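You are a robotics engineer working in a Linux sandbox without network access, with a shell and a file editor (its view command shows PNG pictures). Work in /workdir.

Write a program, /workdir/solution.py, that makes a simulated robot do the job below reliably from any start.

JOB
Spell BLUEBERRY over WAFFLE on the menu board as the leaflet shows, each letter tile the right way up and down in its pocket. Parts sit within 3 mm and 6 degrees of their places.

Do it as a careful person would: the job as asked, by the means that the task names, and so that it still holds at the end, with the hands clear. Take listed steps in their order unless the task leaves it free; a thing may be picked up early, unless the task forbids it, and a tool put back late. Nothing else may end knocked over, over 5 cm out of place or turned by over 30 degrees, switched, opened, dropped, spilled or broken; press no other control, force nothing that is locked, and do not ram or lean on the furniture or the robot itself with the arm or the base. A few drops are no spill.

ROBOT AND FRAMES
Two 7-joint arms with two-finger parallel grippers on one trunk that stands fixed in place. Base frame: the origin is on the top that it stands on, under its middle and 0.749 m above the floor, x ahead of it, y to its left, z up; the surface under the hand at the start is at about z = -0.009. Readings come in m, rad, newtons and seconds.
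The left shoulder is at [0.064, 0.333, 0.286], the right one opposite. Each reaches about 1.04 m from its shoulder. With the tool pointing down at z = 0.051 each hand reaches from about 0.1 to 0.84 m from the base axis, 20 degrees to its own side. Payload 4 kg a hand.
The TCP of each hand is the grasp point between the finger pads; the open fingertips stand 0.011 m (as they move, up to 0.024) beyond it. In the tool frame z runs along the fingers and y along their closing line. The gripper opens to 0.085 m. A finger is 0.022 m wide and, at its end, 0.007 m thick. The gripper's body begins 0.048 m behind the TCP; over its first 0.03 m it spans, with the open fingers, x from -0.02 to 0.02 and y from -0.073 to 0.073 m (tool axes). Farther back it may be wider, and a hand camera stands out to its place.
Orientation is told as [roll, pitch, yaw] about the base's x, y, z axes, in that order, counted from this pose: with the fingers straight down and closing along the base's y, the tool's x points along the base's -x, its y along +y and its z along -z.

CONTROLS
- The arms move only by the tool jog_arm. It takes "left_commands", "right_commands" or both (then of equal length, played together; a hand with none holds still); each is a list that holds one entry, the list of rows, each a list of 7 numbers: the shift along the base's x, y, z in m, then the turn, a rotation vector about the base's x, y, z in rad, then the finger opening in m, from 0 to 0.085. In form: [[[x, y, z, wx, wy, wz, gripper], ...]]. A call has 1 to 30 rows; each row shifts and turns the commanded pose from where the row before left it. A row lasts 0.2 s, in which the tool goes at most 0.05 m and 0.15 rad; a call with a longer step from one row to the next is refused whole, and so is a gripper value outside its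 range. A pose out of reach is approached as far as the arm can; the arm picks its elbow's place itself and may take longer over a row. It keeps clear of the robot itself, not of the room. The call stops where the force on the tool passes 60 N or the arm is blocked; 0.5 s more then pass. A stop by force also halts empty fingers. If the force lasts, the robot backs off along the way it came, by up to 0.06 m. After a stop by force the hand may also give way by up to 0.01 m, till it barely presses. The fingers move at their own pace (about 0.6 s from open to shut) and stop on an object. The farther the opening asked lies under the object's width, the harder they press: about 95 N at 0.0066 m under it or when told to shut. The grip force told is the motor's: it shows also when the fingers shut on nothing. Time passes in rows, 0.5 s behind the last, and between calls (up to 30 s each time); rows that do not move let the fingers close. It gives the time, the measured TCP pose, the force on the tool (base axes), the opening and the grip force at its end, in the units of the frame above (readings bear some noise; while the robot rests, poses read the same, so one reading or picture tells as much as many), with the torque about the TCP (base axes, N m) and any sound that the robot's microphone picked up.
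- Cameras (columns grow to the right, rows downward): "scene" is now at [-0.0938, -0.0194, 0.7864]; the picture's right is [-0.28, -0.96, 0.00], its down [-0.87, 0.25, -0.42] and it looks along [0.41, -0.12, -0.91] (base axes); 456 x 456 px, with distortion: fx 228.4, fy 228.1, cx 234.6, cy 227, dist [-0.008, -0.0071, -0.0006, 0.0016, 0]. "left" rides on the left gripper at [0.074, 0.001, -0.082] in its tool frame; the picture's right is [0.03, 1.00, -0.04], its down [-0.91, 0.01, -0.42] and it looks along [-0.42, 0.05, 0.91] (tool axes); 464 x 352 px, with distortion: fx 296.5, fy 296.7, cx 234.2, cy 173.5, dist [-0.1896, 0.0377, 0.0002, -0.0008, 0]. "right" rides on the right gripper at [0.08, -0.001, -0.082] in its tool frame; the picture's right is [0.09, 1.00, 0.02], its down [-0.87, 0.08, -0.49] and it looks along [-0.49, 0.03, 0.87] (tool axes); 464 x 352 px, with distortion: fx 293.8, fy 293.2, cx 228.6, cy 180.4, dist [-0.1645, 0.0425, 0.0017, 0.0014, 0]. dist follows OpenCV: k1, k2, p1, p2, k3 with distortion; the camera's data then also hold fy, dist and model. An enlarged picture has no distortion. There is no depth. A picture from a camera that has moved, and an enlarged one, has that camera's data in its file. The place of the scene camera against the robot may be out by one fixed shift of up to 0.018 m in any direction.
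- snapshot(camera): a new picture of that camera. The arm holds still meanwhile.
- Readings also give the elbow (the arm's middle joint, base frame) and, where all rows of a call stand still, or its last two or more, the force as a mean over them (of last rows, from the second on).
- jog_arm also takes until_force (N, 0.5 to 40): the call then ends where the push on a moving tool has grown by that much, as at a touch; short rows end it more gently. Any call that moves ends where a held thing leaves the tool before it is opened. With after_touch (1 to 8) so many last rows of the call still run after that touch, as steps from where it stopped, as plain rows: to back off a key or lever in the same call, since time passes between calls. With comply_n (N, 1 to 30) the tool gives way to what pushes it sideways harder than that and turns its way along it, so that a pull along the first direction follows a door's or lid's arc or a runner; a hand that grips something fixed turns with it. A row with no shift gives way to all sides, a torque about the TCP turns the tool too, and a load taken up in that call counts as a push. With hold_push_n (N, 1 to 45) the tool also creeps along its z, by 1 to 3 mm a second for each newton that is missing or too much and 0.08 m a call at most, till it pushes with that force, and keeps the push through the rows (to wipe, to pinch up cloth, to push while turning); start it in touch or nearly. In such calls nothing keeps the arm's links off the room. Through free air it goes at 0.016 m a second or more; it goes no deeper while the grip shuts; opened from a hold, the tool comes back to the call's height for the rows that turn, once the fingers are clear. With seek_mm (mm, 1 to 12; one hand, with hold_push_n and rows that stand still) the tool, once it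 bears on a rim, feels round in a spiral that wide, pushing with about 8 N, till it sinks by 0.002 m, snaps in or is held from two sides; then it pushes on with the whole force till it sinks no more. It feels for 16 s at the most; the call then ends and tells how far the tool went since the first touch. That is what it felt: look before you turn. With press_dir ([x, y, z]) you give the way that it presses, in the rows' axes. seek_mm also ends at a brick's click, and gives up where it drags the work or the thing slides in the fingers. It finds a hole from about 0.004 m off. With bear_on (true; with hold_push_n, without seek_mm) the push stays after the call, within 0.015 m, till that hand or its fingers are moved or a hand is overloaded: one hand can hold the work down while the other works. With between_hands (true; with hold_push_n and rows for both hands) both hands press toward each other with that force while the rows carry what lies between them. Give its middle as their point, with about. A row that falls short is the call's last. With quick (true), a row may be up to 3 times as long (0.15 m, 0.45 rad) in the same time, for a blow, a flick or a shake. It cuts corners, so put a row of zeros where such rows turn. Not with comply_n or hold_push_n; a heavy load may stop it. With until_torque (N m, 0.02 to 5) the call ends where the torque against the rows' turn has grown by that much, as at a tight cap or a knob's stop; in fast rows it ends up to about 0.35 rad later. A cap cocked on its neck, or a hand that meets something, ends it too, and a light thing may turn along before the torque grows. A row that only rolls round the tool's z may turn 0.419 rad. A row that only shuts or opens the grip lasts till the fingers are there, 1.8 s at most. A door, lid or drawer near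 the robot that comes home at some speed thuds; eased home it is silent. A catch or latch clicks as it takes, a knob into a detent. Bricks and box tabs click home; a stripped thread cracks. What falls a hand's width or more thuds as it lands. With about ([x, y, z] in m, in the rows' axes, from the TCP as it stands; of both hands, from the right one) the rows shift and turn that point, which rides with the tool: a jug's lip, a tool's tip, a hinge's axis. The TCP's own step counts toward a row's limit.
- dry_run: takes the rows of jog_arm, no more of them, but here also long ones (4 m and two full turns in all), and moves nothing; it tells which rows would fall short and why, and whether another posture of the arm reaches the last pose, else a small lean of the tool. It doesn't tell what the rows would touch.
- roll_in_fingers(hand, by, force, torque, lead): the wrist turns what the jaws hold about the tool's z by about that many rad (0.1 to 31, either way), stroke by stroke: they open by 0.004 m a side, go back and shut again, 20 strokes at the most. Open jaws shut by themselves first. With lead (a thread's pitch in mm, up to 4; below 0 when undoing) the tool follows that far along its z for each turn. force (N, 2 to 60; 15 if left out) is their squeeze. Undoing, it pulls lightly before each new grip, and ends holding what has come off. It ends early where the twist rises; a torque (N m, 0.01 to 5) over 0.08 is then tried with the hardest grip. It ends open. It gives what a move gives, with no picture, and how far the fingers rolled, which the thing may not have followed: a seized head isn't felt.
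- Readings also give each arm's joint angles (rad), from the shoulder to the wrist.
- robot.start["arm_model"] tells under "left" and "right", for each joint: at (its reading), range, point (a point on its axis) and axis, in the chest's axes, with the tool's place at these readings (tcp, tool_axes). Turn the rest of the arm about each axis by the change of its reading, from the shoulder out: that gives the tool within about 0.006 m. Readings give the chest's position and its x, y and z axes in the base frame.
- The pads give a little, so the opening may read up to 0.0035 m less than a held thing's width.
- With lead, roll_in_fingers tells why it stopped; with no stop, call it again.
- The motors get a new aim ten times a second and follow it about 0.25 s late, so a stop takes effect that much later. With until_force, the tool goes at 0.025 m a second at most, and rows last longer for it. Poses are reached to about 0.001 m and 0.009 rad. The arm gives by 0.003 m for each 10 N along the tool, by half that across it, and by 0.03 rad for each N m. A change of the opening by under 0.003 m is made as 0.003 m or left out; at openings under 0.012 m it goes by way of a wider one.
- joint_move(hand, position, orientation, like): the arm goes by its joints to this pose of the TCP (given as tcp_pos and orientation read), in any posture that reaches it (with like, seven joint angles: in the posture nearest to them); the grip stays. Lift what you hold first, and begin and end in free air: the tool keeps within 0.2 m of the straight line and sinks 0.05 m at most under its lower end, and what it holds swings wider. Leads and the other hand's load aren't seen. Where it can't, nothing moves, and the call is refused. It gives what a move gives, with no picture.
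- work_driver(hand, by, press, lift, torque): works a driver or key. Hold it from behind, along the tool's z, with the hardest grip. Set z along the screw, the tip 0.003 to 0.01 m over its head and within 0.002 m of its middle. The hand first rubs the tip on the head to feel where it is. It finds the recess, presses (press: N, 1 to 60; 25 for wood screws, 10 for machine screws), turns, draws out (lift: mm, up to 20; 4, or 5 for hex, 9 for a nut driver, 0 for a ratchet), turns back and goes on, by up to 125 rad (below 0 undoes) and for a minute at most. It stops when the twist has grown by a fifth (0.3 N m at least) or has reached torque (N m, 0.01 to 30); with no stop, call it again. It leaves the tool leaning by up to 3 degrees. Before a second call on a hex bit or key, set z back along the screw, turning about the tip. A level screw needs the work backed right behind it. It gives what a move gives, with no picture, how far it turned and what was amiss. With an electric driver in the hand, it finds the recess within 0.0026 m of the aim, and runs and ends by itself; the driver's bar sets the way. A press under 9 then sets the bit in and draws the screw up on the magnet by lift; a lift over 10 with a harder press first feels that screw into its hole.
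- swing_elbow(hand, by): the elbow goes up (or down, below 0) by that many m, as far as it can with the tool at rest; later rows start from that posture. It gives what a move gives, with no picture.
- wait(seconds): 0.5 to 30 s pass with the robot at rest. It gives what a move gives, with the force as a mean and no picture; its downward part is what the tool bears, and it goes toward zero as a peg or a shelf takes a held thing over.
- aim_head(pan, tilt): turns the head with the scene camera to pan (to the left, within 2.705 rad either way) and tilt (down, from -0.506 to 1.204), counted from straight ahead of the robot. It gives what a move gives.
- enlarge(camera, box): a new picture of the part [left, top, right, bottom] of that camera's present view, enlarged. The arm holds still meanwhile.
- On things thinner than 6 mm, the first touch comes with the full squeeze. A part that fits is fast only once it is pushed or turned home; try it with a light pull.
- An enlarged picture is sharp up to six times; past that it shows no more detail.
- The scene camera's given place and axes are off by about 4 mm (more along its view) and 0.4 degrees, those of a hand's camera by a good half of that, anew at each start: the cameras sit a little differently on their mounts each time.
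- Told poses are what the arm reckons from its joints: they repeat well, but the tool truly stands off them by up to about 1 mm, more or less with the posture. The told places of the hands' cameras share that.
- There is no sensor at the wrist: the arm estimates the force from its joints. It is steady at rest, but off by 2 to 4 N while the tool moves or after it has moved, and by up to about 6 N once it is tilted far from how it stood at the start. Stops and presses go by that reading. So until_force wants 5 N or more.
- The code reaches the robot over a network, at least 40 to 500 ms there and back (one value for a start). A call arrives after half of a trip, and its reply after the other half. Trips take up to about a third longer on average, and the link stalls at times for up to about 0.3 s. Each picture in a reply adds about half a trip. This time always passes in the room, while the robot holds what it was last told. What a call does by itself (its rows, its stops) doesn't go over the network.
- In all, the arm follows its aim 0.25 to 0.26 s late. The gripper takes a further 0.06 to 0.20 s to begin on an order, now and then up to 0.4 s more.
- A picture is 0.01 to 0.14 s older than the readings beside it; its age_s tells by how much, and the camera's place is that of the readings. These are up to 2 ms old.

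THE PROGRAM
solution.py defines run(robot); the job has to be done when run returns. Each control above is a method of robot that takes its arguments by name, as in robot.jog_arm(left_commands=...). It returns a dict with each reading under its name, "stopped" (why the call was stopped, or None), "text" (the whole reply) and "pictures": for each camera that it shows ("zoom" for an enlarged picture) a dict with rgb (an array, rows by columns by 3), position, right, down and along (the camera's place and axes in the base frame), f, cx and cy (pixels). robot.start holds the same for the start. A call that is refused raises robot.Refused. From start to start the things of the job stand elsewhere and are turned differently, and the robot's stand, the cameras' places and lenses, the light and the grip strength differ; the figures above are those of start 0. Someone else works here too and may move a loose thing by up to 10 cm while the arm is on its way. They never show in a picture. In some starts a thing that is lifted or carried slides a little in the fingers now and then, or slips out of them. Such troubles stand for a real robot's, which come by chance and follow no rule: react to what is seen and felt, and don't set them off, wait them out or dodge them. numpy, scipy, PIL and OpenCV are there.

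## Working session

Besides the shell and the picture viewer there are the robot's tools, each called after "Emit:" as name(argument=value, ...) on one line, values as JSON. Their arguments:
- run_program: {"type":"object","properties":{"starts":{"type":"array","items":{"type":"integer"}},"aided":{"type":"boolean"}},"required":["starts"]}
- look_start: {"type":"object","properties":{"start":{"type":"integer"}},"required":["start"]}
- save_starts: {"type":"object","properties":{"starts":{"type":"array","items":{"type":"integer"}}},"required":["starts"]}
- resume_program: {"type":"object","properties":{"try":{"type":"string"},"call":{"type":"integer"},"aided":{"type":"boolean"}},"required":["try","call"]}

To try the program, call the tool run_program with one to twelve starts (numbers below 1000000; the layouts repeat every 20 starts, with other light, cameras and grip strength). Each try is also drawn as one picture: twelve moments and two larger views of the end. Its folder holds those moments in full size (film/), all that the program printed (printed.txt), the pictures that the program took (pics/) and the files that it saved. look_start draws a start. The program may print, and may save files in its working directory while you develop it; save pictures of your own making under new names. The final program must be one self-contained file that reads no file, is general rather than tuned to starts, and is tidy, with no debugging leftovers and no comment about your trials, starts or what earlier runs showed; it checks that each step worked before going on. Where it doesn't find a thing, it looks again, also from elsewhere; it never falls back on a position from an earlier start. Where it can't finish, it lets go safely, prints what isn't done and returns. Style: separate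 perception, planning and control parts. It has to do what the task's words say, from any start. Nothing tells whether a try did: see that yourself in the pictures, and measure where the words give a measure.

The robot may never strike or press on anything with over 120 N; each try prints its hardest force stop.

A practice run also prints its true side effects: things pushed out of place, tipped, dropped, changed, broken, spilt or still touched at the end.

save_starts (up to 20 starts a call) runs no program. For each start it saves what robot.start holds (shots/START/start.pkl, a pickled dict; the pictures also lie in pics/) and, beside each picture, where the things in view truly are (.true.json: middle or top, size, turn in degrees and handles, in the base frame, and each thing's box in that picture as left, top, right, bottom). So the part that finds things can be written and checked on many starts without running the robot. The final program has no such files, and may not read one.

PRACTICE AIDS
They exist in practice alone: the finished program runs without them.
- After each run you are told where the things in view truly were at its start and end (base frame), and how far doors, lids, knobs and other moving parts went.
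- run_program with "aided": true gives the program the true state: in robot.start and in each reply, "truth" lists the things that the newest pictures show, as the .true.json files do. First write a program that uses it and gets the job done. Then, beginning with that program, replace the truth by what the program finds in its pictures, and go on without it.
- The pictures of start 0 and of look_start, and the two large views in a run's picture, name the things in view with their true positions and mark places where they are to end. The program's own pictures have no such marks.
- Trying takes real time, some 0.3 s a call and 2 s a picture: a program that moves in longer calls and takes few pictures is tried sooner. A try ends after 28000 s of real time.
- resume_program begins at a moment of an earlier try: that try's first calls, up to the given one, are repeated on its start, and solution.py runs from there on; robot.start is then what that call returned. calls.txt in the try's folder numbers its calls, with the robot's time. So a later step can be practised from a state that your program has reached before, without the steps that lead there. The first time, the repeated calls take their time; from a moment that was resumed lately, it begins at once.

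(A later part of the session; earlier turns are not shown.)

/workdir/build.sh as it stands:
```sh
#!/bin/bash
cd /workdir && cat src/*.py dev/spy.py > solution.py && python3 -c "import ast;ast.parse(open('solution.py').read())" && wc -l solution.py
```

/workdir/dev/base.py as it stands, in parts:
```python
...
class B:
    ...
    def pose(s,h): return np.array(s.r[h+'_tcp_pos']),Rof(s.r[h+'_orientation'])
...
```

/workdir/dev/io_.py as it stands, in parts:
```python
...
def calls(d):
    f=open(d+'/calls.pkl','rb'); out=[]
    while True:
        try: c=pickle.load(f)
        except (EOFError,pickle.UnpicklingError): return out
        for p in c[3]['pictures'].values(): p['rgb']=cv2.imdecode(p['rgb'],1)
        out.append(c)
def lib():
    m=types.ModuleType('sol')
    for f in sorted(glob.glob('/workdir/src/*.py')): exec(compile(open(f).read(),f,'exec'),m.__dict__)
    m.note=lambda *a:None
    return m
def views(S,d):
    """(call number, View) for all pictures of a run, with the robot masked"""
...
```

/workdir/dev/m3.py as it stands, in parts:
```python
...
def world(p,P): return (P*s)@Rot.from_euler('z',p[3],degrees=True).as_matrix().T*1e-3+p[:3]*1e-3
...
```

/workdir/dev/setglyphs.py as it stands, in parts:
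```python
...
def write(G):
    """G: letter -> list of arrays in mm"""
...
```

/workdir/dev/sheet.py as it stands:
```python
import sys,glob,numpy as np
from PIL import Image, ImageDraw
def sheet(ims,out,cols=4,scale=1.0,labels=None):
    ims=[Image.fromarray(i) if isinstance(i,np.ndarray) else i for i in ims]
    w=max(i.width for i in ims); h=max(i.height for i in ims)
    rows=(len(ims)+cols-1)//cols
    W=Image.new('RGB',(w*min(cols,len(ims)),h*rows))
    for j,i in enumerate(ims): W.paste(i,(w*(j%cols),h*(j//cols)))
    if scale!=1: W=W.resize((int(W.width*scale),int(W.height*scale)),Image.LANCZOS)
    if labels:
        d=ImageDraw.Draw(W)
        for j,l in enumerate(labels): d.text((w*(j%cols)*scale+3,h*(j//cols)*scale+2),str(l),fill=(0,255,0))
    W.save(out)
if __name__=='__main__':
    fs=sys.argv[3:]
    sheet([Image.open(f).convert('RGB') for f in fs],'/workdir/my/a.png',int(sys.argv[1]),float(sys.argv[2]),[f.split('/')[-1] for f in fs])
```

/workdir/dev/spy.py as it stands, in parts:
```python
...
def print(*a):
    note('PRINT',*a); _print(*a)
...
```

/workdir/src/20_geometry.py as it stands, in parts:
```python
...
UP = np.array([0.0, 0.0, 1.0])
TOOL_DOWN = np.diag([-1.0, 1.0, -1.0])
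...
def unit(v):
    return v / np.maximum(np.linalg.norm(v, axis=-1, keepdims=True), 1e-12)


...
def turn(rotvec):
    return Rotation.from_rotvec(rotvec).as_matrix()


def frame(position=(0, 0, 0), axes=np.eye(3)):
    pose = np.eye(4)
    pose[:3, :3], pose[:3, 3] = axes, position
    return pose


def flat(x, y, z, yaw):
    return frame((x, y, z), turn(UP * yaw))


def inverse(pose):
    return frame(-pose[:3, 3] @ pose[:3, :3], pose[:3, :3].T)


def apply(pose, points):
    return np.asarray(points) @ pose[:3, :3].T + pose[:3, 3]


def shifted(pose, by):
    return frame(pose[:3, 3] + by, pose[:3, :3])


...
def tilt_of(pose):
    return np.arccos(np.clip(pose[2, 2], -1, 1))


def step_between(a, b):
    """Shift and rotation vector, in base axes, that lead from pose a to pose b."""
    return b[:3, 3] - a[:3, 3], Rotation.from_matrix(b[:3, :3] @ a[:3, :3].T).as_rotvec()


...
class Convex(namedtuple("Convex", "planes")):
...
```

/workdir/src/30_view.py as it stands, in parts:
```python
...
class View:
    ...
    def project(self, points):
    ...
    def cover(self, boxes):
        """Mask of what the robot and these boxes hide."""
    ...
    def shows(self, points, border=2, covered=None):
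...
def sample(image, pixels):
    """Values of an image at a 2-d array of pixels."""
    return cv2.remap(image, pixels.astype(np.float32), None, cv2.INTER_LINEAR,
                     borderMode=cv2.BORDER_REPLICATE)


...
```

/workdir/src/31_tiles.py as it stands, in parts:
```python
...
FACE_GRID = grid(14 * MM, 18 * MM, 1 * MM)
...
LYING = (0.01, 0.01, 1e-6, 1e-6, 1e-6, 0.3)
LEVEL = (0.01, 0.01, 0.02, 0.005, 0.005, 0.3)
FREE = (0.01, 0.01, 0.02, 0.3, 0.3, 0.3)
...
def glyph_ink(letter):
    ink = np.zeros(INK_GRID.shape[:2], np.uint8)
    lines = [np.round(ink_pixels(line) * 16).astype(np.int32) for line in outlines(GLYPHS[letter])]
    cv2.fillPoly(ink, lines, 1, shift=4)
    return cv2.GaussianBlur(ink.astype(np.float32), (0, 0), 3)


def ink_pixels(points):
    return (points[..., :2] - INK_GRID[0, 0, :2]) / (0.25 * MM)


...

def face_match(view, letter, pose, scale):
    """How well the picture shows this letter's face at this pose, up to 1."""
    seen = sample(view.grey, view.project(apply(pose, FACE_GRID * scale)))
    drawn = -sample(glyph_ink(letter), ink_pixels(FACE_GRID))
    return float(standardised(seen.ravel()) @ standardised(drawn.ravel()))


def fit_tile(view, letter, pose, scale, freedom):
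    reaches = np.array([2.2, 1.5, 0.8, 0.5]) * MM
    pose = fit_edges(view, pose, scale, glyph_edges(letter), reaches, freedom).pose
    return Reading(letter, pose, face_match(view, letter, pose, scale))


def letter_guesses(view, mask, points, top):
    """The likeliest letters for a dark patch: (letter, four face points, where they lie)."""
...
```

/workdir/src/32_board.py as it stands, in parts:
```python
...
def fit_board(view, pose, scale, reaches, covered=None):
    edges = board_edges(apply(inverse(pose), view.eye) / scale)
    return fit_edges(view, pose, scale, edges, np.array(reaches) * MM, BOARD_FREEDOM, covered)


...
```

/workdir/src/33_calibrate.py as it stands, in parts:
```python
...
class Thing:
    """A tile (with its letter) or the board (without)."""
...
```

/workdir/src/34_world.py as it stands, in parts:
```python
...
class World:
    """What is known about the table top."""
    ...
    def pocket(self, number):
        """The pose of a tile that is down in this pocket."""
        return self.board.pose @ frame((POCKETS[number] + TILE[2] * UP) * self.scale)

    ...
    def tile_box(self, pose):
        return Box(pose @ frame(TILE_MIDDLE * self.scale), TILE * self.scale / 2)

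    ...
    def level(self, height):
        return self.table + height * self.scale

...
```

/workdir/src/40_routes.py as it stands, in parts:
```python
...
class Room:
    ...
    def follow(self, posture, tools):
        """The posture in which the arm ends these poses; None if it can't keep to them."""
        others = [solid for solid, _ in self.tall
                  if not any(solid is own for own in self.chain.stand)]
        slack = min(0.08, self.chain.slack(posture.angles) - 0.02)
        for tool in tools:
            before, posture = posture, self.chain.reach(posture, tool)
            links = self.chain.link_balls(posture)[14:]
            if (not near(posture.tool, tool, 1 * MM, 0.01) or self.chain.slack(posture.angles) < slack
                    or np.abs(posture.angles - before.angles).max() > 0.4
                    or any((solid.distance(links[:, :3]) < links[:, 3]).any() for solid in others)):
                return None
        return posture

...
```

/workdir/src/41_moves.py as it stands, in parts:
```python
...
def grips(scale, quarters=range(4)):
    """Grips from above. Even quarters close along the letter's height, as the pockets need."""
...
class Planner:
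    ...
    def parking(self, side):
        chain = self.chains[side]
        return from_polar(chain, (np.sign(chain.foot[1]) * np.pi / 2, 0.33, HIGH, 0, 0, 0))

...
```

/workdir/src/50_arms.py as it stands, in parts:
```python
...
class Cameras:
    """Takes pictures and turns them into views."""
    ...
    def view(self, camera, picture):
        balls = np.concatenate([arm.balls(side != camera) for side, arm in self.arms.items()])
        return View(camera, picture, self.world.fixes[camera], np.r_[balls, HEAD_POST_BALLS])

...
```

```bash
cd /workdir; sed -i 's/link_balls(posture)\[14:\]/link_balls(posture)[21:]/' src/40_routes.py; sed -i 's|np.pi / 2, 0.33, HIGH|np.pi / 2, 0.45, HIGH|' src/41_moves.py; ./build.sh; cd dev; (timeout 550 python3 t5.py 0 1 2 3 4 5 6 7 8 9 > /tmp/a 2>&1 & timeout 550 python3 t5.py 10 11 12 13 14 15 16 17 18 19 >/tmp/b 2>&1; wait); cat /tmp/a /tmp/b
```

```text
1708 solution.py
0 3s el0.24 Br Lr Ul+12~[2.5] Ul El Br El Rl Rl+24 Yl+12 Wr+12[2.2] Ar Fr+12 Fr+12 Lr+24[2.4] (E)
1 6s el0.21 Bl Ll Ul El Br~[2.1] Bl El Rr Rl Yl Wl+12 Ar+12 Fl+12 Fl Lr+24~[3.5] Lr El
2 14s el0.31 Bl Ll Ul El+12 Br~[3.0] Bl+12 El+12 Rr+24 Rl~[6.1] Rl+35[4.1] Yr+12~[3.3] Yr+12 Wl Al-12~[5.3] Al+12 Fl~[4.1] Fl+12[2.2] Fr-12~[8.1] Fl+24[3.1] Ll+24[5.4] E:NONE[[0.08, 0.81]]
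3 4s el0.24 Br Lr+12 Ul+35[2.6] El Br Er Rl Rr+12 Yr Wr+12 Ar+24 Fr F:NONE[[0.57, 0.13]] Ll[2.8] Er+35~[4.0] El
4 14s el0.29 Br Lr Ul Er (B) El+12 Rr Rr+24~[3.2] Rr Yl Wr+24[2.5] Al+12~[2.8] Ar Fr Fl Ll Er-12~[6.0] Er
5 5s el0.22 Br Lr Ur+12 Er Br-12~[4.7] Br El+24 Rr+12 R:NONE[[0.44, 0.13]] Yl+12 Wr-12~[3.4] Wr Ar Fr+12 Fr+24[2.3] Lr+12~[3.1] Ll E:NONE[[0.51, 0.12]]
Traceback (most recent call last):
  File "/workdir/dev/t5.py", line 34, in <module>
    if act and act!=h: post[act]=next(P.room(act).routes(post[act],post[act].tool,P.parking(act),.05))[1]
                                 ~~~~^^^^^^^^^^^^^^^^^^^^^^^^^^^^^^^^^^^^^^^^^^^^^^^^^^^^^^^^^^^^^^^^^
StopIteration
10 4s el0.22 Br Lr Ur Er Bl Er+12 Rr Rr+12 Yr Wl+24[2.3] Ar+24~[3.2] Ar Fr Fl Lr El+24[2.3]
11 3s el0.15 Br Ll Ur Er Br El Rr Rr+12[2.2] Yr Wr Ar Fr Fr+12[2.5] Lr El+12
12 6s el0.21 Br Lr Ur Er Br+12 Er+35~[3.9] Er Rr Rr+12[2.7] Yr Wr Ar Fr Fr Ll-12~[4.6] Ll Er-12~[4.5] El
13 4s el0.22 Bl Ll Ur Er (B) Er Rl Rr Yr Wr Al Fr Fl+24 Lr El-12~[3.5] El
14 8s el0.24 Bl Ll+12 Ul+12 Er+24 Bl El+12 Rr Rl Yl Wr+24 Al-24~[8.2] Ar+12 Fr+12 Fr+12~[2.7] Fr Ll+12~[3.5] Lr Er+24~[3.0] Er
15 7s el0.28 Br+24 Ll+24[2.5] Ul+24[2.0] Er Bl+12 El+12 Rr (R) Yl Wl-12~[5.7] Wr+12 Al-12~[4.9] Ar Fr (F) Ll~ Lr E:NONE[[0.01, 0.44]]
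16 4s el0.18 Br Lr+24 Ul Er Br-12~[3.7] Br Er Rr Rr Yr Wl-24~[5.8] Wr Al Fl Fr (L) Er
17 3s el0.15 Br Lr Ur+12 El Br Er Rl (R) Yl+12 Wr Al+12 Fr Fr+12 Lr+12[2.8] E:NONE[[0.12, -0.26]]
18 10s el0.23 Br Lr Ur Er Br El Rl Rr-24~[5.5] Rl Yr+24[4.9] Wl (A) Fr+12 Fr+12[3.3] Ll+24~[3.0] Ll Er-12~[4.0] El
19 8s el0.31 Bl Ll Ur~ Ul El Bl Er+12[2.1] Rr~[2.0] Rl Rr+35[4.8] Yr~[2.5] Yl Wr Ar+12 Fr~[2.0] Fl (F) (L) Er+12~[2.7] El
```

Emit:
run_program(starts=[11], aided=true)

```text
start 11: the program ran to its end; ended at 468 s after 228 calls; force stops 0; side effects: none; picture: runs/009_start11/film.png
truly, at the start (base frame, m): menu board middle [0.351, -0.078, 0.007], turned -91.0 degrees; letter b tile middle [0.284, 0.258, 0.005], turned -135.0 degrees; letter l tile middle [0.207, -0.263, 0.005], turned 96.0 degrees; letter u tile middle [0.364, -0.332, 0.005], turned -120.0 degrees; letter e tile middle [0.29, -0.374, 0.005], turned 123.0 degrees; letter b tile middle [0.46, -0.408, 0.005], turned 146.0 degrees; letter e tile middle [0.322, 0.158, 0.005], turned 123.0 degrees; letter r tile middle [0.257, -0.459, 0.005], turned 180.0 degrees; letter r tile middle [0.126, 0.208, 0.005], turned -62.0 degrees; letter y tile middle [0.269, 0.197, 0.005], turned -19.0 degrees; letter w tile middle [0.506, -0.524, 0.005], turned -139.0 degrees; letter a tile middle [0.416, -0.367, 0.005], turned 167.0 degrees; letter f tile middle [0.198, 0.216, 0.005], turned 6.0 degrees; letter f tile middle [0.276, 0.388, 0.005], turned -94.0 degrees; letter l tile middle [0.108, 0.104, 0.005], turned -139.0 degrees; letter e tile middle [0.501, 0.167, 0.005], turned -53.0 degrees
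truly, at the end (base frame, m): menu board middle [0.351, -0.078, 0.007], turned -91.0 degrees; letter b tile middle [0.372, 0.226, 0.005], turned 45.0 degrees; letter l tile middle [0.207, -0.263, 0.005], turned 96.0 degrees; letter u tile middle [0.364, -0.332, 0.005], turned -120.0 degrees; letter e tile middle [0.29, -0.374, 0.005], turned 123.0 degrees; letter b tile middle [0.462, -0.41, 0.005], turned 146.0 degrees; letter e tile middle [0.322, 0.158, 0.005], turned 123.0 degrees; letter r tile middle [0.257, -0.459, 0.005], turned 180.0 degrees; letter r tile middle [0.126, 0.208, 0.005], turned -62.0 degrees; letter y tile middle [0.269, 0.197, 0.005], turned -19.0 degrees; letter w tile middle [0.506, -0.524, 0.005], turned -139.0 degrees; letter a tile middle [0.416, -0.367, 0.005], turned 167.0 degrees; letter f tile middle [0.198, 0.216, 0.005], turned 6.0 degrees; letter f tile middle [0.276, 0.388, 0.005], turned -94.0 degrees; letter l tile middle [0.108, 0.104, 0.005], turned -139.0 degrees; letter e tile middle [0.501, 0.167, 0.005], turned -53.0 degrees
Trying again: the B does not show between the fingers.
Trying again: the B does not show between the fingers.
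Trying again: the B does not show between the fingers.
Trying again: the B does not show between the fingers.
Trying again: the B does not show between the fingers.
Trying again: the B does not show between the fingers.
Trying again: the B does not show between the fingers.
Stopped: the B can't be brought into its pocket.
Open pockets: [0, 1, 2, 3, 4, 5, 6, 7, 8, 9, 10, 11, 12, 13, 14]
```

```bash
cd /workdir; L=runs/009_start11/log.txt; grep -n "calibrated\|cpu\|swing" $L | cut -c1-330; awk '/MOVE/{c++} c>=1&&c<=2' $L | cut -c1-230 | head -60; ls runs/009_start11/pics | tail -22 | head -8
```

```text
110:. calibrated 99 0.2094 [0.0086, -0.0053, 0.0128, 0.0063, 0.0031, -0.0054, 0.0016, -0.0005, 0.0018, 0.0002, 0.0013, 0.0007, -0.0, -0.0, 0.0, 0.0, 0.0, 0.0, -0.0027, 0.9797]
116:  #49 swing_elbow t90.9 {'hand': 'left', 'by': 0.3} l n0 [0.0606,0.7795,0.371] [0.004,0.002,-1.571] q[-1.8,0.3,-0.3,1.2,0.1,1.6,-0.1] F[-1.3,0.2,0.6] w0.0852/0.1 ['left hand out of reach, approached as far as the arm can: row 1']
170:. calibrated 155 0.3932 [0.0104, -0.0033, 0.0124, 0.0083, 0.0014, -0.0054, 0.0018, -0.0004, 0.0018, 0.0012, 0.0008, 0.0005, 0.0019, -0.0006, 0.0043, -0.0003, 0.0007, -0.0029, -0.0034, 0.9821]
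319:  #150 swing_elbow t293.0 {'hand': 'left', 'by': 0.3} l n0 [0.2854,0.2605,0.0748] [0.003,0.206,0.782] q[-0.3,0.5,-0.5,2.4,0.1,0.5,2.1] F[-0.2,-0.9,1.8] w0.048/0.1 ['left hand out of reach, approached as far as the arm can: row 1']
477:. cpu 35.5222
. MOVE 0 B right (0, np.float64(0.0)) -0.0 [0.4604, -0.4084, 0.0143] None
  #78 dry_run t   
  #79 jog_arm t137.6  r n24 [0.4606,-0.4092,0.0732] [0.002,-0.002,2.546] q[0.1,0.6,0.4,2.0,-0.4,0.7,-0.0] F[-1.8,-0.9,0.7] w0.0492/0.1 
. off [0.227, -0.804, -0.154, -0.5283, 2.7787, 3.8415]
  #80 snapshot t {'camera': 'right'}  
. board fit 0 0.0
. tiles ABU gone 
  #81 jog_arm t139.3  r n3 [0.4602,-0.4085,0.0482] [0.0,0.0,2.545] q[0.1,0.6,0.4,2.0,-0.4,0.6,0.0] F[-0.5,-0.6,2.3] w0.0492/0.0 
. off [0.4158, -0.273, 0.2379, -0.0, -0.0, -3.5281]
  #82 jog_arm t141.7 {'until_force': 8} r n9 [0.4598,-0.408,0.0282] [0.0,0.0,2.545] q[0.1,0.7,0.4,2.0,-0.5,0.5,0.0] F[-0.5,-0.9,1.0] w0.0492/0.1 
. off [0.0158, 0.227, 0.2379, -0.0, -0.0, -3.5281]
  #83 jog_arm t143.3  r n3 [0.4599,-0.408,0.0285] [0.0,0.0,2.553] q[0.1,0.7,0.4,2.0,-0.5,0.5,0.0] F[-1.1,-0.6,0.9] w0.0392/42.9 
  #84 jog_arm t145.0  r n5 [0.4601,-0.4073,0.0741] [0.0,0.0,2.555] q[0.1,0.6,0.5,2.0,-0.4,0.7,0.0] F[-1.1,-0.4,-1.4] w0.0392/43.7 
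. off [0.3158, 0.927, 0.746, -0.0, -0.0, 6.4719]
  #85 dry_run t   
  #86 jog_arm t151.3  r n28 [0.3703,0.0751,0.0738] [0.002,0.0,-1.586] q[0.9,0.7,-0.1,1.6,0.1,0.8,0.6] F[-1.4,-1.2,-0.6] w0.0392/43.2 
. off [0.2459, -0.1531, 0.1241, -0.0317, -1.9997, 1.2445]
  #87 snapshot t {'camera': 'right'}  
. held match 0.8062
. PRINT Trying again: the B does not show between the fingers.
  #88 dry_run t   
  #89 jog_arm t158.1  r n28 [0.4609,-0.4095,0.0739] [-0.004,0.004,2.54] q[0.1,0.6,0.5,2.0,-0.4,0.7,-0.0] F[-0.7,0.3,-0.8] w0.0392/43.5 
. off [0.527, -1.104, 0.546, 1.0399, -5.5604, -2.1525]
  #90 jog_arm t163.0 {'until_force': 8} r n20 [0.4605,-0.4092,0.0287] [-0.004,0.004,2.54] q[0.1,0.7,0.4,2.0,-0.5,0.5,0.1] F[0.1,-0.3,1.1] w0.0392/43.1 ["stopped in row 20 (right hand): the force on the tool changed by as much as w
. off [-0.0487, -0.436, 2.7379, 0.6933, -3.707, -1.435]
  #91 jog_arm t164.4  r n3 [0.4606,-0.4092,0.0286] [-0.004,0.004,2.54] q[0.1,0.7,0.4,2.0,-0.5,0.5,0.1] F[0.3,-0.3,0.8] w0.048/0.2 
  #92 jog_arm t165.8  r n4 [0.4607,-0.4093,0.0731] [-0.004,0.004,2.54] q[0.1,0.6,0.4,2.0,-0.4,0.7,-0.0] F[-0.8,-1.4,-0.7] w0.048/0.0 
. off [0.2, -0.1, -0.254, 0.0, 0.0, 0.0]
  #93 snapshot t {'camera': 'right'}  
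. board fit 0 0.0
. new tile B [0.461, -0.409, 0.0143] 145.443 0.0
. tiles ABU gone 
. MOVE 0 B right (2, np.float64(0.0)) 0.5499 [0.2842, 0.2588, 0.0143] None
  #94 dry_run t   
  #95 jog_arm t173.2  r n30 [0.2893,-0.0924,0.0734] [0.0,-0.009,-0.522] q[0.5,0.5,-0.4,2.2,0.4,0.5,1.4] F[0.5,-1.9,-0.8] w0.048/0.2 
. off [-0.4636, 0.8273, 0.1196, -4.5005, -7.794, 3.3199]
  #96 jog_arm t178.1  r n21 [0.2843,0.2591,0.073] [0.002,-0.005,0.789] q[0.9,1.1,-0.7,1.0,0.7,1.2,2.4] F[-0.7,-2.5,-0.1] w0.048/0.1 
. off [0.0549, 0.2954, -0.354, 4.9538, -2.1118, 3.346]
  #97 snapshot t {'camera': 'right'}  
. board fit 0 0.0
. tiles EBY gone 
  #98 jog_arm t179.6  r n3 [0.2855,0.2585,0.0473] [0.002,-0.005,0.789] q[0.9,1.1,-0.7,1.1,0.7,1.2,2.4] F[-0.3,-0.7,1.3] w0.048/0.0 
. off [0.5374, -0.0211, -0.6621, 4.9591, -2.0993, -1.6823]
  #99 jog_arm t181.8 {'until_force': 8} r n8 [0.2854,0.2591,0.0278] [0.002,-0.005,0.789] q[0.9,1.1,-0.7,1.1,0.7,1.1,2.3] F[-0.2,-0.6,0.1] w0.048/0.0 
. off [0.4374, 0.5789, -0.1621, 4.9591, -2.0993, -1.6823]
  #100 jog_arm t183.4  r n3 [0.2853,0.2589,0.0279] [0.002,0.001,0.791] q[0.9,1.1,-0.7,1.1,0.7,1.1,2.4] F[-2.0,-0.1,0.5] w0.0392/43.8 
  #101 jog_arm t185.0  r n5 [0.2851,0.259,0.0731] [0.002,0.001,0.789] q[0.9,1.1,-0.7,1.0,0.7,1.2,2.4] F[-0.7,-0.7,-1.1] w0.0392/43.6 
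. off [0.1374, 0.4789, -0.254, 0.6977, 2.1244, -1.6883]
  #102 dry_run t   
  #103 jog_arm t191.7  r n30 [0.3503,0.14,0.0738] [0.0,-0.001,-2.805] q[1.1,0.8,0.1,1.4,-0.1,0.9,-0.6] F[-1.5,-0.4,-0.4] w0.0392/44.3 
. off [0.4252, 0.2584, 0.2655, -0.4533, 0.7174, 4.1984]
  #104 jog_arm t195.7  r n17 [0.3702,0.0754,0.0727] [0.002,0.002,1.562] q[1.3,0.8,0.6,1.6,-0.6,0.9,-2.0] F[-1.2,0.5,0.2] w0.0392/43.7 
. off [0.1459, 0.1469, -0.9759, -1.9746, 2.0251, 7.6498]
  #105 snapshot t {'camera': 'right'}  
. held match 0.7836
. PRINT Trying again: the B does not show between the fingers.
  #106 jog_arm t197.2  r n2 [0.3702,0.0755,0.0727] [0.002,0.002,1.564] q[1.3,0.8,0.6,1.6,-0.6,0.9,-2.0] F[-1.1,0.6,0.0] w0.0392/43.7 
. off [0.0973, 0.1979, -0.654, -1.3178, 1.3487, 7.0999]
  #107 dry_run t   
  #108 jog_arm t203.9  r n30 [0.3243,0.1959,0.0729] [-0.002,-0.002,-1.131] q[1.0,0.9,-0.3,1.3,0.3,1.0,0.7] F[-0.3,-0.9,-0.5] w0.0392/43.7 
197_right.json
197_right.png
206_right.json
206_right.png
209_right.json
209_right.png
217_right.json
217_right.png
```

```bash
cd /workdir; P=runs/009_start11/pics; python3 dev/sheet.py 3 1.3 $P/087_right.png $P/105_right.png $P/080_right.png
```

```text
Traceback (most recent call last):
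  File "/workdir/dev/sheet.py", line 16, in <module>
    sheet([Image.open(f).convert('RGB') for f in fs],'/workdir/my/a.png',int(sys.argv[1]),float(sys.argv[2]),[f.split('/')[-1] for f in fs])
           ~~~~~~~~~~^^^
FileNotFoundError: [Errno 2] No such file or directory: 'runs/009_start11/pics/087_right.png'
```

View /workdir/my/a.png

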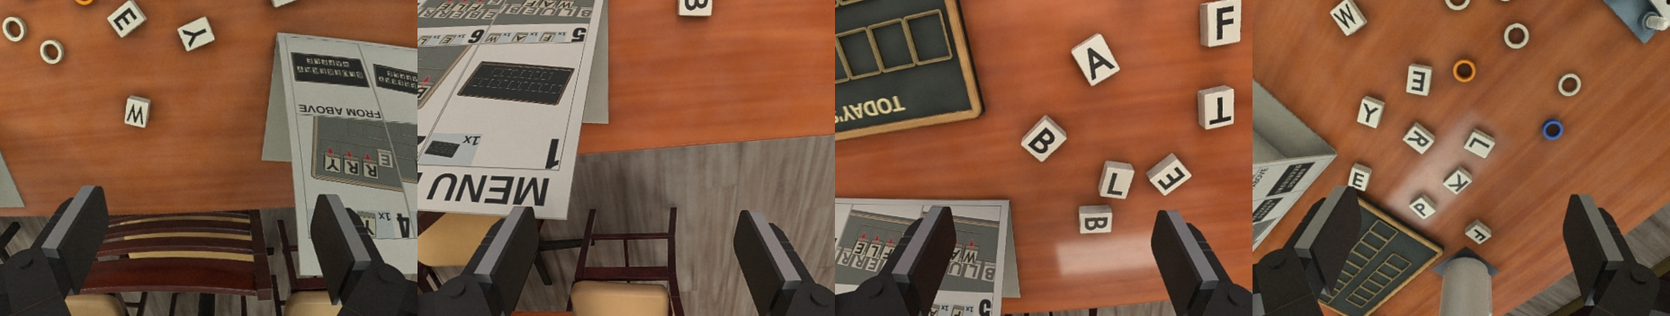

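```bash
cd /workdir; cat > dev/show.py <<'E'
import sys,os; sys.path.insert(0,'/workdir/dev')
from io_ import *
from sheet import sheet
if os.path.exists('/workdir/my/a.png'): os.remove('/workdir/my/a.png')
ims=[];L=[]
for a in sys.argv[3:]:
    if not a.isdigit(): C={c[0]:c for c in calls(glob.glob('/workdir/runs/'+a+'*')[0] if not os.path.isdir('/workdir/runs/'+a) else '/workdir/runs/'+a)}; continue
    ims.append(list(C[int(a)][3]['pictures'].values())[0]['rgb']); L.append(a)
sheet(ims,'/workdir/my/a.png',int(sys.argv[1]),float(sys.argv[2]),L)
E
python3 dev/show.py 3 1.2 009_start11 87 105 80
```

```text
(no output)
```

View /workdir/my/a.png

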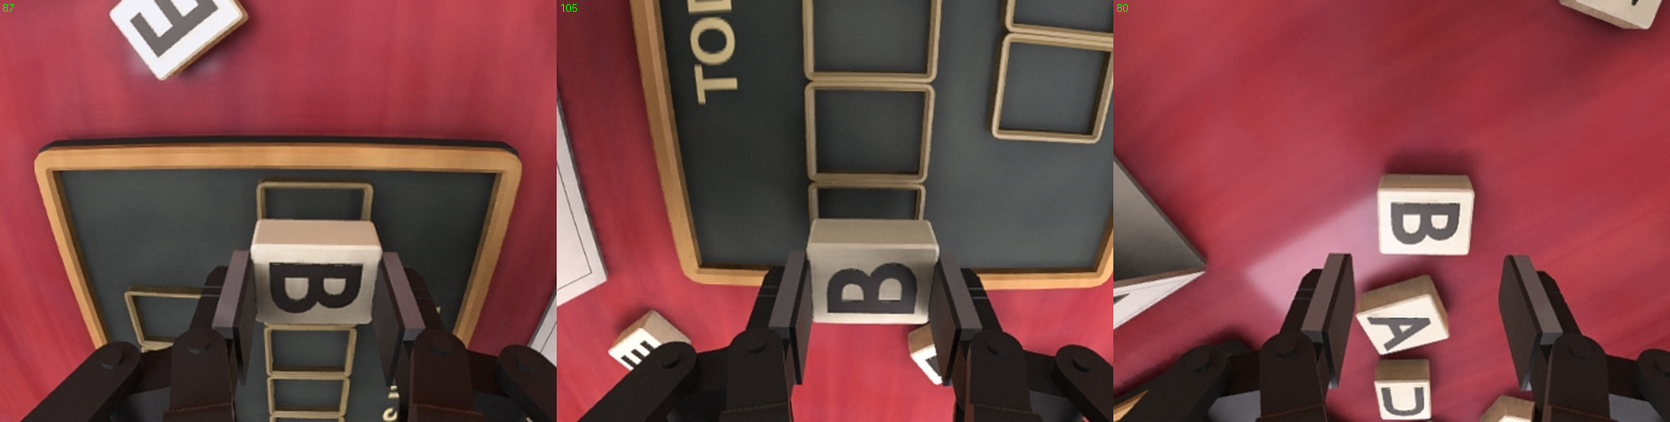

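```bash
cd /workdir; python3 - <<'E'
s=open('src/31_tiles.py').read()
a=s.index('def face_match'); b=s.index('def fit_tile')
s=s[:a]+'''def face_match(view, letter, pose, scale):
    """How well the picture shows this letter's face at this pose, up to 1, whatever the shading."""
    points = apply(pose, FACE_GRID * scale)
    shown = view.shows(points, 0)
    if shown.mean() < 0.6:
        return 0.0
    pair = np.c_[np.sqrt(sample(view.grey, view.project(points))[shown]),
                 -sample(glyph_ink(letter), ink_pixels(FACE_GRID))[shown]]
    slopes = FACE_GRID[shown] + UP
    seen, drawn = unit((pair - slopes @ np.linalg.lstsq(slopes, pair, rcond=None)[0]).T)
    return float(seen @ drawn)


'''+s[b:]
open('src/31_tiles.py','w').write(s)
E
./build.sh; cat > /tmp/v.py <<'E'
import sys; sys.path.insert(0,'/workdir/dev')
from io_ import *
S=lib(); globals().update({k:v for k,v in S.__dict__.items() if not k.startswith('__')})
C,V=views(S,'/workdir/runs/009_start11')
x=np.array([0.0019, -0.0006, 0.0043, -0.0003, 0.0007, -0.0029]); s=.9821
for n,q in((87,0),(105,2)):
    v=[v for v in V if v.n==n][0]; r=v.r; v.pose=v.told@frame(x[:3],turn(x[3:]))
    T=frame(r['right_tcp_pos'],Rotation.from_euler('xyz',r['right_orientation']).as_matrix()@TOOL_DOWN)
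    g=next(grips(s,[q])); E=T@inverse(g.tool)
    for fr in(LYING,LEVEL,FREE):
        f=fit_tile(v,'B',E,s,fr); print(f.match,np.concatenate(step_between(inverse(T)@E,inverse(T)@f.pose))*1e3)
E
python3 /tmp/v.py
```

```text
1714 solution.py
0.9585048840804364 [ 0.3149  0.2344 -0.      0.     -0.      6.6289]
0.9604690823936755 [ 0.6096  0.2156 -0.4161 -0.1149 -7.834   7.6086]
0.9594686264285397 [  0.5062   0.2217  -0.2943   0.9937 -12.0755   7.9097]
0.9072740244076959 [-0.4506  0.2127 -0.     -0.     -0.     -5.3881]
0.9136611853544239 [ -0.042    0.1987  -0.4978  -2.5753 -21.8528   0.0576]
0.9135420193132048 [  0.0298   0.1992  -0.5596  -4.1309 -34.2004   0.6398]
```

Emit:
run_program(starts=[11], aided=true)

```text
start 11: the program ran to its end; ended at 598 s after 334 calls; force stops 0; side effects: none; picture: runs/010_start11/film.png
truly, at the start (base frame, m): menu board middle [0.351, -0.078, 0.007], turned -91.0 degrees; letter b tile middle [0.284, 0.258, 0.005], turned -135.0 degrees; letter l tile middle [0.207, -0.263, 0.005], turned 96.0 degrees; letter u tile middle [0.364, -0.332, 0.005], turned -120.0 degrees; letter e tile middle [0.29, -0.374, 0.005], turned 123.0 degrees; letter b tile middle [0.46, -0.408, 0.005], turned 146.0 degrees; letter e tile middle [0.322, 0.158, 0.005], turned 123.0 degrees; letter r tile middle [0.257, -0.459, 0.005], turned 180.0 degrees; letter r tile middle [0.126, 0.208, 0.005], turned -62.0 degrees; letter y tile middle [0.269, 0.197, 0.005], turned -19.0 degrees; letter w tile middle [0.506, -0.524, 0.005], turned -139.0 degrees; letter a tile middle [0.416, -0.367, 0.005], turned 167.0 degrees; letter f tile middle [0.198, 0.216, 0.005], turned 6.0 degrees; letter f tile middle [0.276, 0.388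, 0.005], turned -94.0 degrees; letter l tile middle [0.108, 0.104, 0.005], turned -139.0 degrees; letter e tile middle [0.501, 0.167, 0.005], turned -53.0 degrees
truly, at the end (base frame, m): menu board middle [0.351, -0.078, 0.007], turned -91.0 degrees; letter b tile middle [0.369, -0.078, 0.02], turned -91.0 degrees; letter l tile middle [0.207, -0.264, 0.005], turned 96.0 degrees; letter u tile middle [0.37, -0.002, 0.02], turned -91.0 degrees; letter e tile middle [0.29, -0.374, 0.005], turned 123.0 degrees; letter b tile middle [0.371, 0.076, 0.02], turned -91.0 degrees; letter e tile middle [0.369, -0.039, 0.02], turned -91.0 degrees; letter r tile middle [0.366, -0.192, 0.02], turned -91.0 degrees; letter r tile middle [0.367, -0.154, 0.02], turned -92.0 degrees; letter y tile middle [0.366, -0.231, 0.02], turned -91.0 degrees; letter w tile middle [0.301, 0.019, 0.02], turned -91.0 degrees; letter a tile middle [0.418, -0.361, 0.005], turned 175.0 degrees; letter f tile middle [0.198, 0.216, 0.005], turned 6.0 degrees; letter f tile middle [0.276, 0.388, 0.005], turned -94.0 degrees; letter l tile middle [0.371, 0.037, 0.02], turned -91.0 degrees; letter e tile middle [0.368, -0.116, 0.02], turned -91.0 degrees
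Trying again: the board does not show where it was.
Trying again: the board does not show where it was.
Trying again: the board does not show where it was.
Trying again: the board does not show where it was.
Stopped: the right arm did not get through its move.
Open pockets: [10, 11, 12, 13, 14]
```

```bash
cd /workdir; L=runs/010_start11/log.txt; awk '/MOVE/{c++} c>=1' $L | grep -B1 -A3 "held match" | grep -v "^--" | tr '\n' ' ' | sed 's/  #/\n#/g' | sed "s/snapshot t {'camera': //" | python3 -c "
import sys,re
for l in sys.stdin: print(re.sub(r'(\.\d\d)\d+',r'\1',l)[:220].rstrip())"; grep "seat" $L | python3 -c "
import sys,re
for l in sys.stdin: print(re.sub(r'(\.\d)\d+',r'\1',l)[:220].rstrip())"; tail -32 $L | cut -c1-260
```

```text
#87 'right'}   . held match 0.93 . slid [0.12, 0.34, -0.78, 2.84, -16.99, 3.74] . board fit 116 0.92 . board [1.25, 0.71, 0.0] -90.88
#106 'left'}   . held match 0.92 . slid [0.26, -0.07, 0.41, 0.33, -28.47, 3.88] . board fit 121 0.67 . PRINT Trying again: the board does not show where it was.
#127 'right'}   . held match 0.92 . slid [-0.18, 0.04, -0.01, 1.65, -13.88, -3.98] . board fit 184 0.82 . board [-0.06, 0.21, 0.0] -90.91
#143 'right'}   . held match 0.89 . slid [-0.82, 0.38, 1.23, -13.06, -14.90, -10.22] . board fit 254 0.71 . board [-0.26, -0.65, 0.0] -90.87
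#159 'right'}   . held match 0.93 . slid [0.00, 0.52, -0.61, 1.43, -23.57, -2.70] . board fit 316 0.78 . board [0.36, 0.03, 0.0] -90.93
#174 'right'}   . held match 0.94 . slid [-0.08, 0.34, -1.01, 3.09, -15.60, 5.54] . board fit 325 0.80 . board [-0.04, -0.11, 0.0] -90.95
#192 'left'}   . held match 0.94 . slid [-0.20, 0.47, 1.11, -1.62, -22.01, -2.09] . board fit 325 0.74 . board [-0.12, 0.34, 0.0] -90.95
#211 'right'}   . held match 0.91 . slid [-0.32, 0.24, 1.11, -3.08, -19.02, -0.57] . board fit 222 0.66 . PRINT Trying again: the board does not show where it was.
#227 'right'}   . held match 0.92 . slid [-0.23, 0.14, 0.52, -4.4, -11.61, -7.85] . board fit 316 0.79 . board [-0.24, -0.45, 0.0] -90.86
#244 'right'}   . held match 0.89 . slid [0.43, 0.34, 1.01, -7.29, -19.06, 5.94] . board fit 109 0.66 . PRINT Trying again: the board does not show where it was.
#264 'left'}   . held match 0.92 . slid [-0.78, -0.00, 2.37, -22.05, -11.44, -19.75]
#265 jog_arm t476.9  l n4 [0.18,-0.17,0.04] [-0.03,0.61,-0.02] q[0.6,1.2,-0.8,1.3,0.2,1.1,1.9] F[0.2,-0.2,0.3] w0.03/44.4  . off [-0.75, 0.77, 0.20, 0.06, -3.95, -0.65]
#280 'left'}   . held match 0.94 . slid [0.01, 0.14, -0.52, -10.51, -21.75, -4.10] . board fit 226 0.74 . board [-0.68, 0.46, 0.0] -90.96
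#300 'right'}   . held match 0.93 . slid [-1.08, 0.52, 7.08, -1.21, 0.56, -3.06] . board fit 171 0.80 . board [-0.11, -0.40, 0.0] -90.75
#315 'right'}   . held match 0.91 . slid [0.09, 0.10, 1.37, -0.09, 9.53, -1.29] . board fit 132 0.84 . board [0.53, 0.66, -0.0] -90.93
#330 'right'}   . held match 0.92 . slid [-0.47, 0.32, 0.54, 5.77, -5.44, -4.28] . board fit 104 0.60 . PRINT Trying again: the board does not show where it was.
. seat [0.4, -0.5, -0.2, -6.9, 4.9, 3.5]
. seat [0.5, -0.3, -0.1, -4.8, -0.2, 2.7]
. seat [-0.0, 0.5, -0.9, 2.3, 1.2, 0.8]
. seat [-0.0, -0.3, -0.0, -2.5, -0.5, 1.8]
. seat [0.5, -0.8, -0.3, -4.5, 3.1, -1.0]
. seat [-0.0, -0.4, 0.2, -1.1, -4.6, -0.5]
. seat [-0.0, 0.1, -0.9, -5.0, -0.9, 3.7]
. seat [-0.0, 0.3, 2.1, 2.6, 2.9, -2.4]
. seat [-0.4, -0.9, -0.6, -3.8, -3.4, 1.7]
. seat [-0.0, -0.5, 1.5, 0.4, -5.2, 1.1]
. seat [0.1, -0.1, -0.3, -2.3, 3.9, 2.2]
. tiles LW gone 
. MOVE 10 A right (0, np.float64(0.0)) 0.016 [0.4168, -0.3676, 0.0142] None
  #321 dry_run t   
  #322 jog_arm t576.9  r n16 [0.4174,-0.3681,0.0739] [0.003,0.0,2.936] q[-0.0,0.5,0.1,2.1,-0.1,0.5,-0.0] F[-0.3,0.8,-0.5] w0.048/0.0 
. off [0.5608, -0.5358, 0.7091, -2.9359, 0.6167, 2.8866]
  #323 snapshot t {'camera': 'right'}  
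. board fit 7 0.4118
. tiles EA gone 
  #324 jog_arm t578.4  r n3 [0.4159,-0.3674,0.0479] [-0.005,-0.002,2.929] q[-0.1,0.6,0.1,2.1,-0.1,0.4,-0.0] F[-0.2,-0.2,1.2] w0.048/0.0 
. off [0.0292, -0.139, 0.099, 5.3114, 0.8885, 4.3415]
  #325 jog_arm t580.8 {'until_force': 8} r n9 [0.4157,-0.368,0.028] [-0.005,-0.002,2.929] q[-0.1,0.6,0.1,2.2,-0.1,0.4,0.0] F[-0.8,-0.4,0.4] w0.048/0.2 
. off [-0.1708, -0.739, 0.199, 5.3114, 0.8885, 4.3415]
  #326 jog_arm t582.4  r n3 [0.4157,-0.3673,0.0282] [0.002,0.0,2.922] q[-0.1,0.6,0.1,2.2,-0.1,0.4,-0.0] F[-0.8,-2.0,-0.2] w0.0392/43.8 
  #327 jog_arm t584.0  r n5 [0.4159,-0.3677,0.0735] [0.0,0.0,2.922] q[-0.0,0.5,0.1,2.1,-0.1,0.5,-0.0] F[-0.6,-0.1,-2.6] w0.0392/43.8 
. off [0.0292, -0.439, 0.3091, -0.0, -0.0, -2.6535]
  #328 dry_run t   
  #329 jog_arm t587.9  r n16 [0.3004,-0.0177,0.0727] [0.003,-0.004,-1.587] q[0.7,0.6,-0.3,2.0,0.3,0.6,0.3] F[0.6,-1.1,-1.2] w0.0392/44.2 
. off [-0.3375, 0.5335, -0.8139, -4.0472, -2.9361, -0.62]
  #330 snapshot t {'camera': 'right'}  
. held match 0.923
. slid [-0.4796, 0.3257, 0.5497, 5.7766, -5.4425, -4.2869]
. board fit 104 0.6047
. PRINT Trying again: the board does not show where it was.
  #331 dry_run t   
  #332 jog_arm t592.3  r n16 [0.4169,-0.3677,0.073] [-0.005,-0.004,2.927] q[-0.1,0.5,0.1,2.1,-0.1,0.5,-0.0] F[-0.8,0.3,0.3] w0.0292/0.0 ['stopped in row 16 (right hand): the held thing left the tool; the commanded pose is now the measured one']
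. off [0.0608, -0.1358, -0.1909, 5.7284, 2.861, -6.1234]
. PRINT Stopped: the right arm did not get through its move.
  #333 dry_run t   
  #334 jog_arm t597.6  r n23 [0.0603,-0.78,0.3707] [0.003,0.004,1.571] q[-1.1,0.4,0.8,1.3,-0.3,1.6,0.2] F[-1.4,0.2,0.3] w0.0292/0.0 
. off [0.3, 0.1, 0.7, -4.0003, 2.9996, 0.1977]
. PRINT Open pockets: [10, 11, 12, 13, 14]
. cpu 40.4393
```

```bash
cd /workdir; cat >> dev/spy.py <<'E'
_view=Cameras.view
def _spy_view(self,camera,picture):
    w=self.world
    with open('world.pkl','ab') as f: _pk.dump((_SPY._n,dict(fixes=w.fixes,table=w.table,scale=w.scale,doubt=w.doubt,board=w.board and w.board.pose,leaflet=w.leaflet and w.leaflet.planes,tiles=[(t.letter,t.pose,t.pocket,t.pixel) for t in w.tiles],places=np.array(w.places,np.float32),bare=np.packbits(w.bare))),f)
    return _view(self,camera,picture)
Cameras.view=_spy_view
def note(*a):
    _SPY.write('. '+' '.join(str([float('%.3g'%v) if abs(v)<.99 and x.size!=6 else round(float(v),1) for v in x.ravel()]) if isinstance(x,np.ndarray) else '%.3g'%x if isinstance(x,float) else str(x) for x in a).replace(', ',' ')+'\n')
E
cat >> dev/io_.py <<'E'
def worlds(S,d):
    f=open(d+'/world.pkl','rb'); out={}
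    while True:
        try: n,x=pickle.load(f)
        except EOFError: return out
        w=S.World(); w.fixes,w.table,w.scale,w.doubt=x['fixes'],x['table'],x['scale'],x['doubt']; w.places=list(x['places'])
        w.bare=np.unpackbits(x['bare'])[:w.bare.size].reshape(w.bare.shape)>0
        if x['board'] is not None: w.board=S.Thing(x['board'])
        if x['leaflet'] is not None: w.leaflet=S.Convex(x['leaflet'])
        for l,p,k,px in x['tiles']: t=S.Thing(p,l); t.pocket=k; t.pixel=px; w.tiles.append(t)
        out[n]=w
def load(S,name):
    d=glob.glob('/workdir/runs/'+name)[0]; C,V=views(S,d); W=worlds(S,d); V={v.n:v for v in V if v.n in W}
    for n,v in V.items(): v.pose=v.told@W[n].fixes[v.camera]
    return C,V,W
E
cat > /tmp/v.py <<'E'
import sys; sys.path.insert(0,'/workdir/dev')
from io_ import *
from sheet import sheet
S=lib(); globals().update({k:v for k,v in S.__dict__.items() if not k.startswith('__')})
C,V=views(S,'/workdir/runs/010_start11')
X=dict(left=np.array([0.0018, -0.0004, 0.0018, 0.0012, 0.0008, 0.0005]),right=np.array([0.0019, -0.0006, 0.0043, -0.0003, 0.0007, -0.0029])); s=.9821
w=World(); w.scale=s; w.table=-.0034; w.board=Thing(flat(.3512,-.0778,w.level(.016),np.radians(-90.9))); ims=[]
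for n,k in((106,1),(143,2),(211,6),(330,10)):
    v=[v for v in V if v.n==n][0]; r=v.r; x=X[v.camera]; v.pose=v.told@frame(x[:3],turn(x[3:]))
    cov=v.cover([w.tile_box(w.pocket(j)) for j in range(k)]+[w.tile_box(shifted(w.pocket(k),UP*.03))])
    f=fit_board(v,w.board.pose,s,(4,2.5,1.5,1,.7),cov); print(f.met.mean(),f.pose[:3,3],np.degrees(tilt_of(f.pose)))
    im=cv2.resize(v.rgb.astype(np.uint8),None,fx=2,fy=2,interpolation=cv2.INTER_CUBIC)
    for u,m in zip(v.project(apply(f.pose,f.points*s)),f.met): cv2.circle(im,(u*2+.5).round().astype(int),1,(0,255,0) if m else (255,0,255),-1)
    ims.append(im)
sheet(ims,'/workdir/my/a.png',2,.9)
for c in C[300:]:
    t=[t for t in c[3].get('truth',[]) if t['name']=='letter a tile']
    if t and c[0]>326: print(c[0],t)
E
python3 /tmp/v.py
```

```text
0.7212121212121212 [ 0.3504 -0.0774  0.0115] 0.10446346303337449
0.7252124645892352 [ 0.3509 -0.0772  0.0118] 0.1193192102419619
0.6489028213166145 [ 0.3504 -0.0774  0.0121] 0.15218082592472754
0.5428571428571428 [ 0.3515 -0.0783  0.0107] 3.5181704800013724
327 [{'name': 'letter a tile', 'centre': [0.416, -0.368, 0.051], 'size': [0.031, 0.039, 0.018], 'yaw': 167.0, 'tilt': 0, 'foot_top_z': [0.042, 0.06]}]
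328 [{'name': 'letter a tile', 'centre': [0.416, -0.368, 0.051], 'size': [0.031, 0.039, 0.018], 'yaw': 167.0, 'tilt': 0, 'foot_top_z': [0.042, 0.06]}]
329 [{'name': 'letter a tile', 'centre': [0.3, -0.017, 0.05], 'size': [0.031, 0.039, 0.018], 'yaw': -91.0, 'tilt': 0, 'foot_top_z': [0.041, 0.059]}]
330 [{'name': 'letter a tile', 'centre': [0.3, -0.018, 0.05], 'size': [0.031, 0.039, 0.018], 'yaw': -91.0, 'tilt': 0, 'foot_top_z': [0.041, 0.059]}]
331 [{'name': 'letter a tile', 'centre': [0.3, -0.018, 0.05], 'size': [0.031, 0.039, 0.018], 'yaw': -91.0, 'tilt': 0, 'foot_top_z': [0.041, 0.059]}]
332 [{'name': 'letter a tile', 'centre': [0.418, -0.36, 0.006], 'size': [0.031, 0.039, 0.018], 'yaw': 175.0, 'tilt': 1, 'foot_top_z': [-0.003, 0.015]}]
333 [{'name': 'letter a tile', 'centre': [0.418, -0.361, 0.005], 'size': [0.031, 0.039, 0.018], 'yaw': 175.0, 'tilt': 0, 'foot_top_z': [-0.003, 0.014]}]
334 [{'name': 'letter a tile', 'centre': [0.418, -0.361, 0.005], 'size': [0.031, 0.039, 0.018], 'yaw': 175.0, 'tilt': 0, 'foot_top_z': [-0.003, 0.014]}]
```

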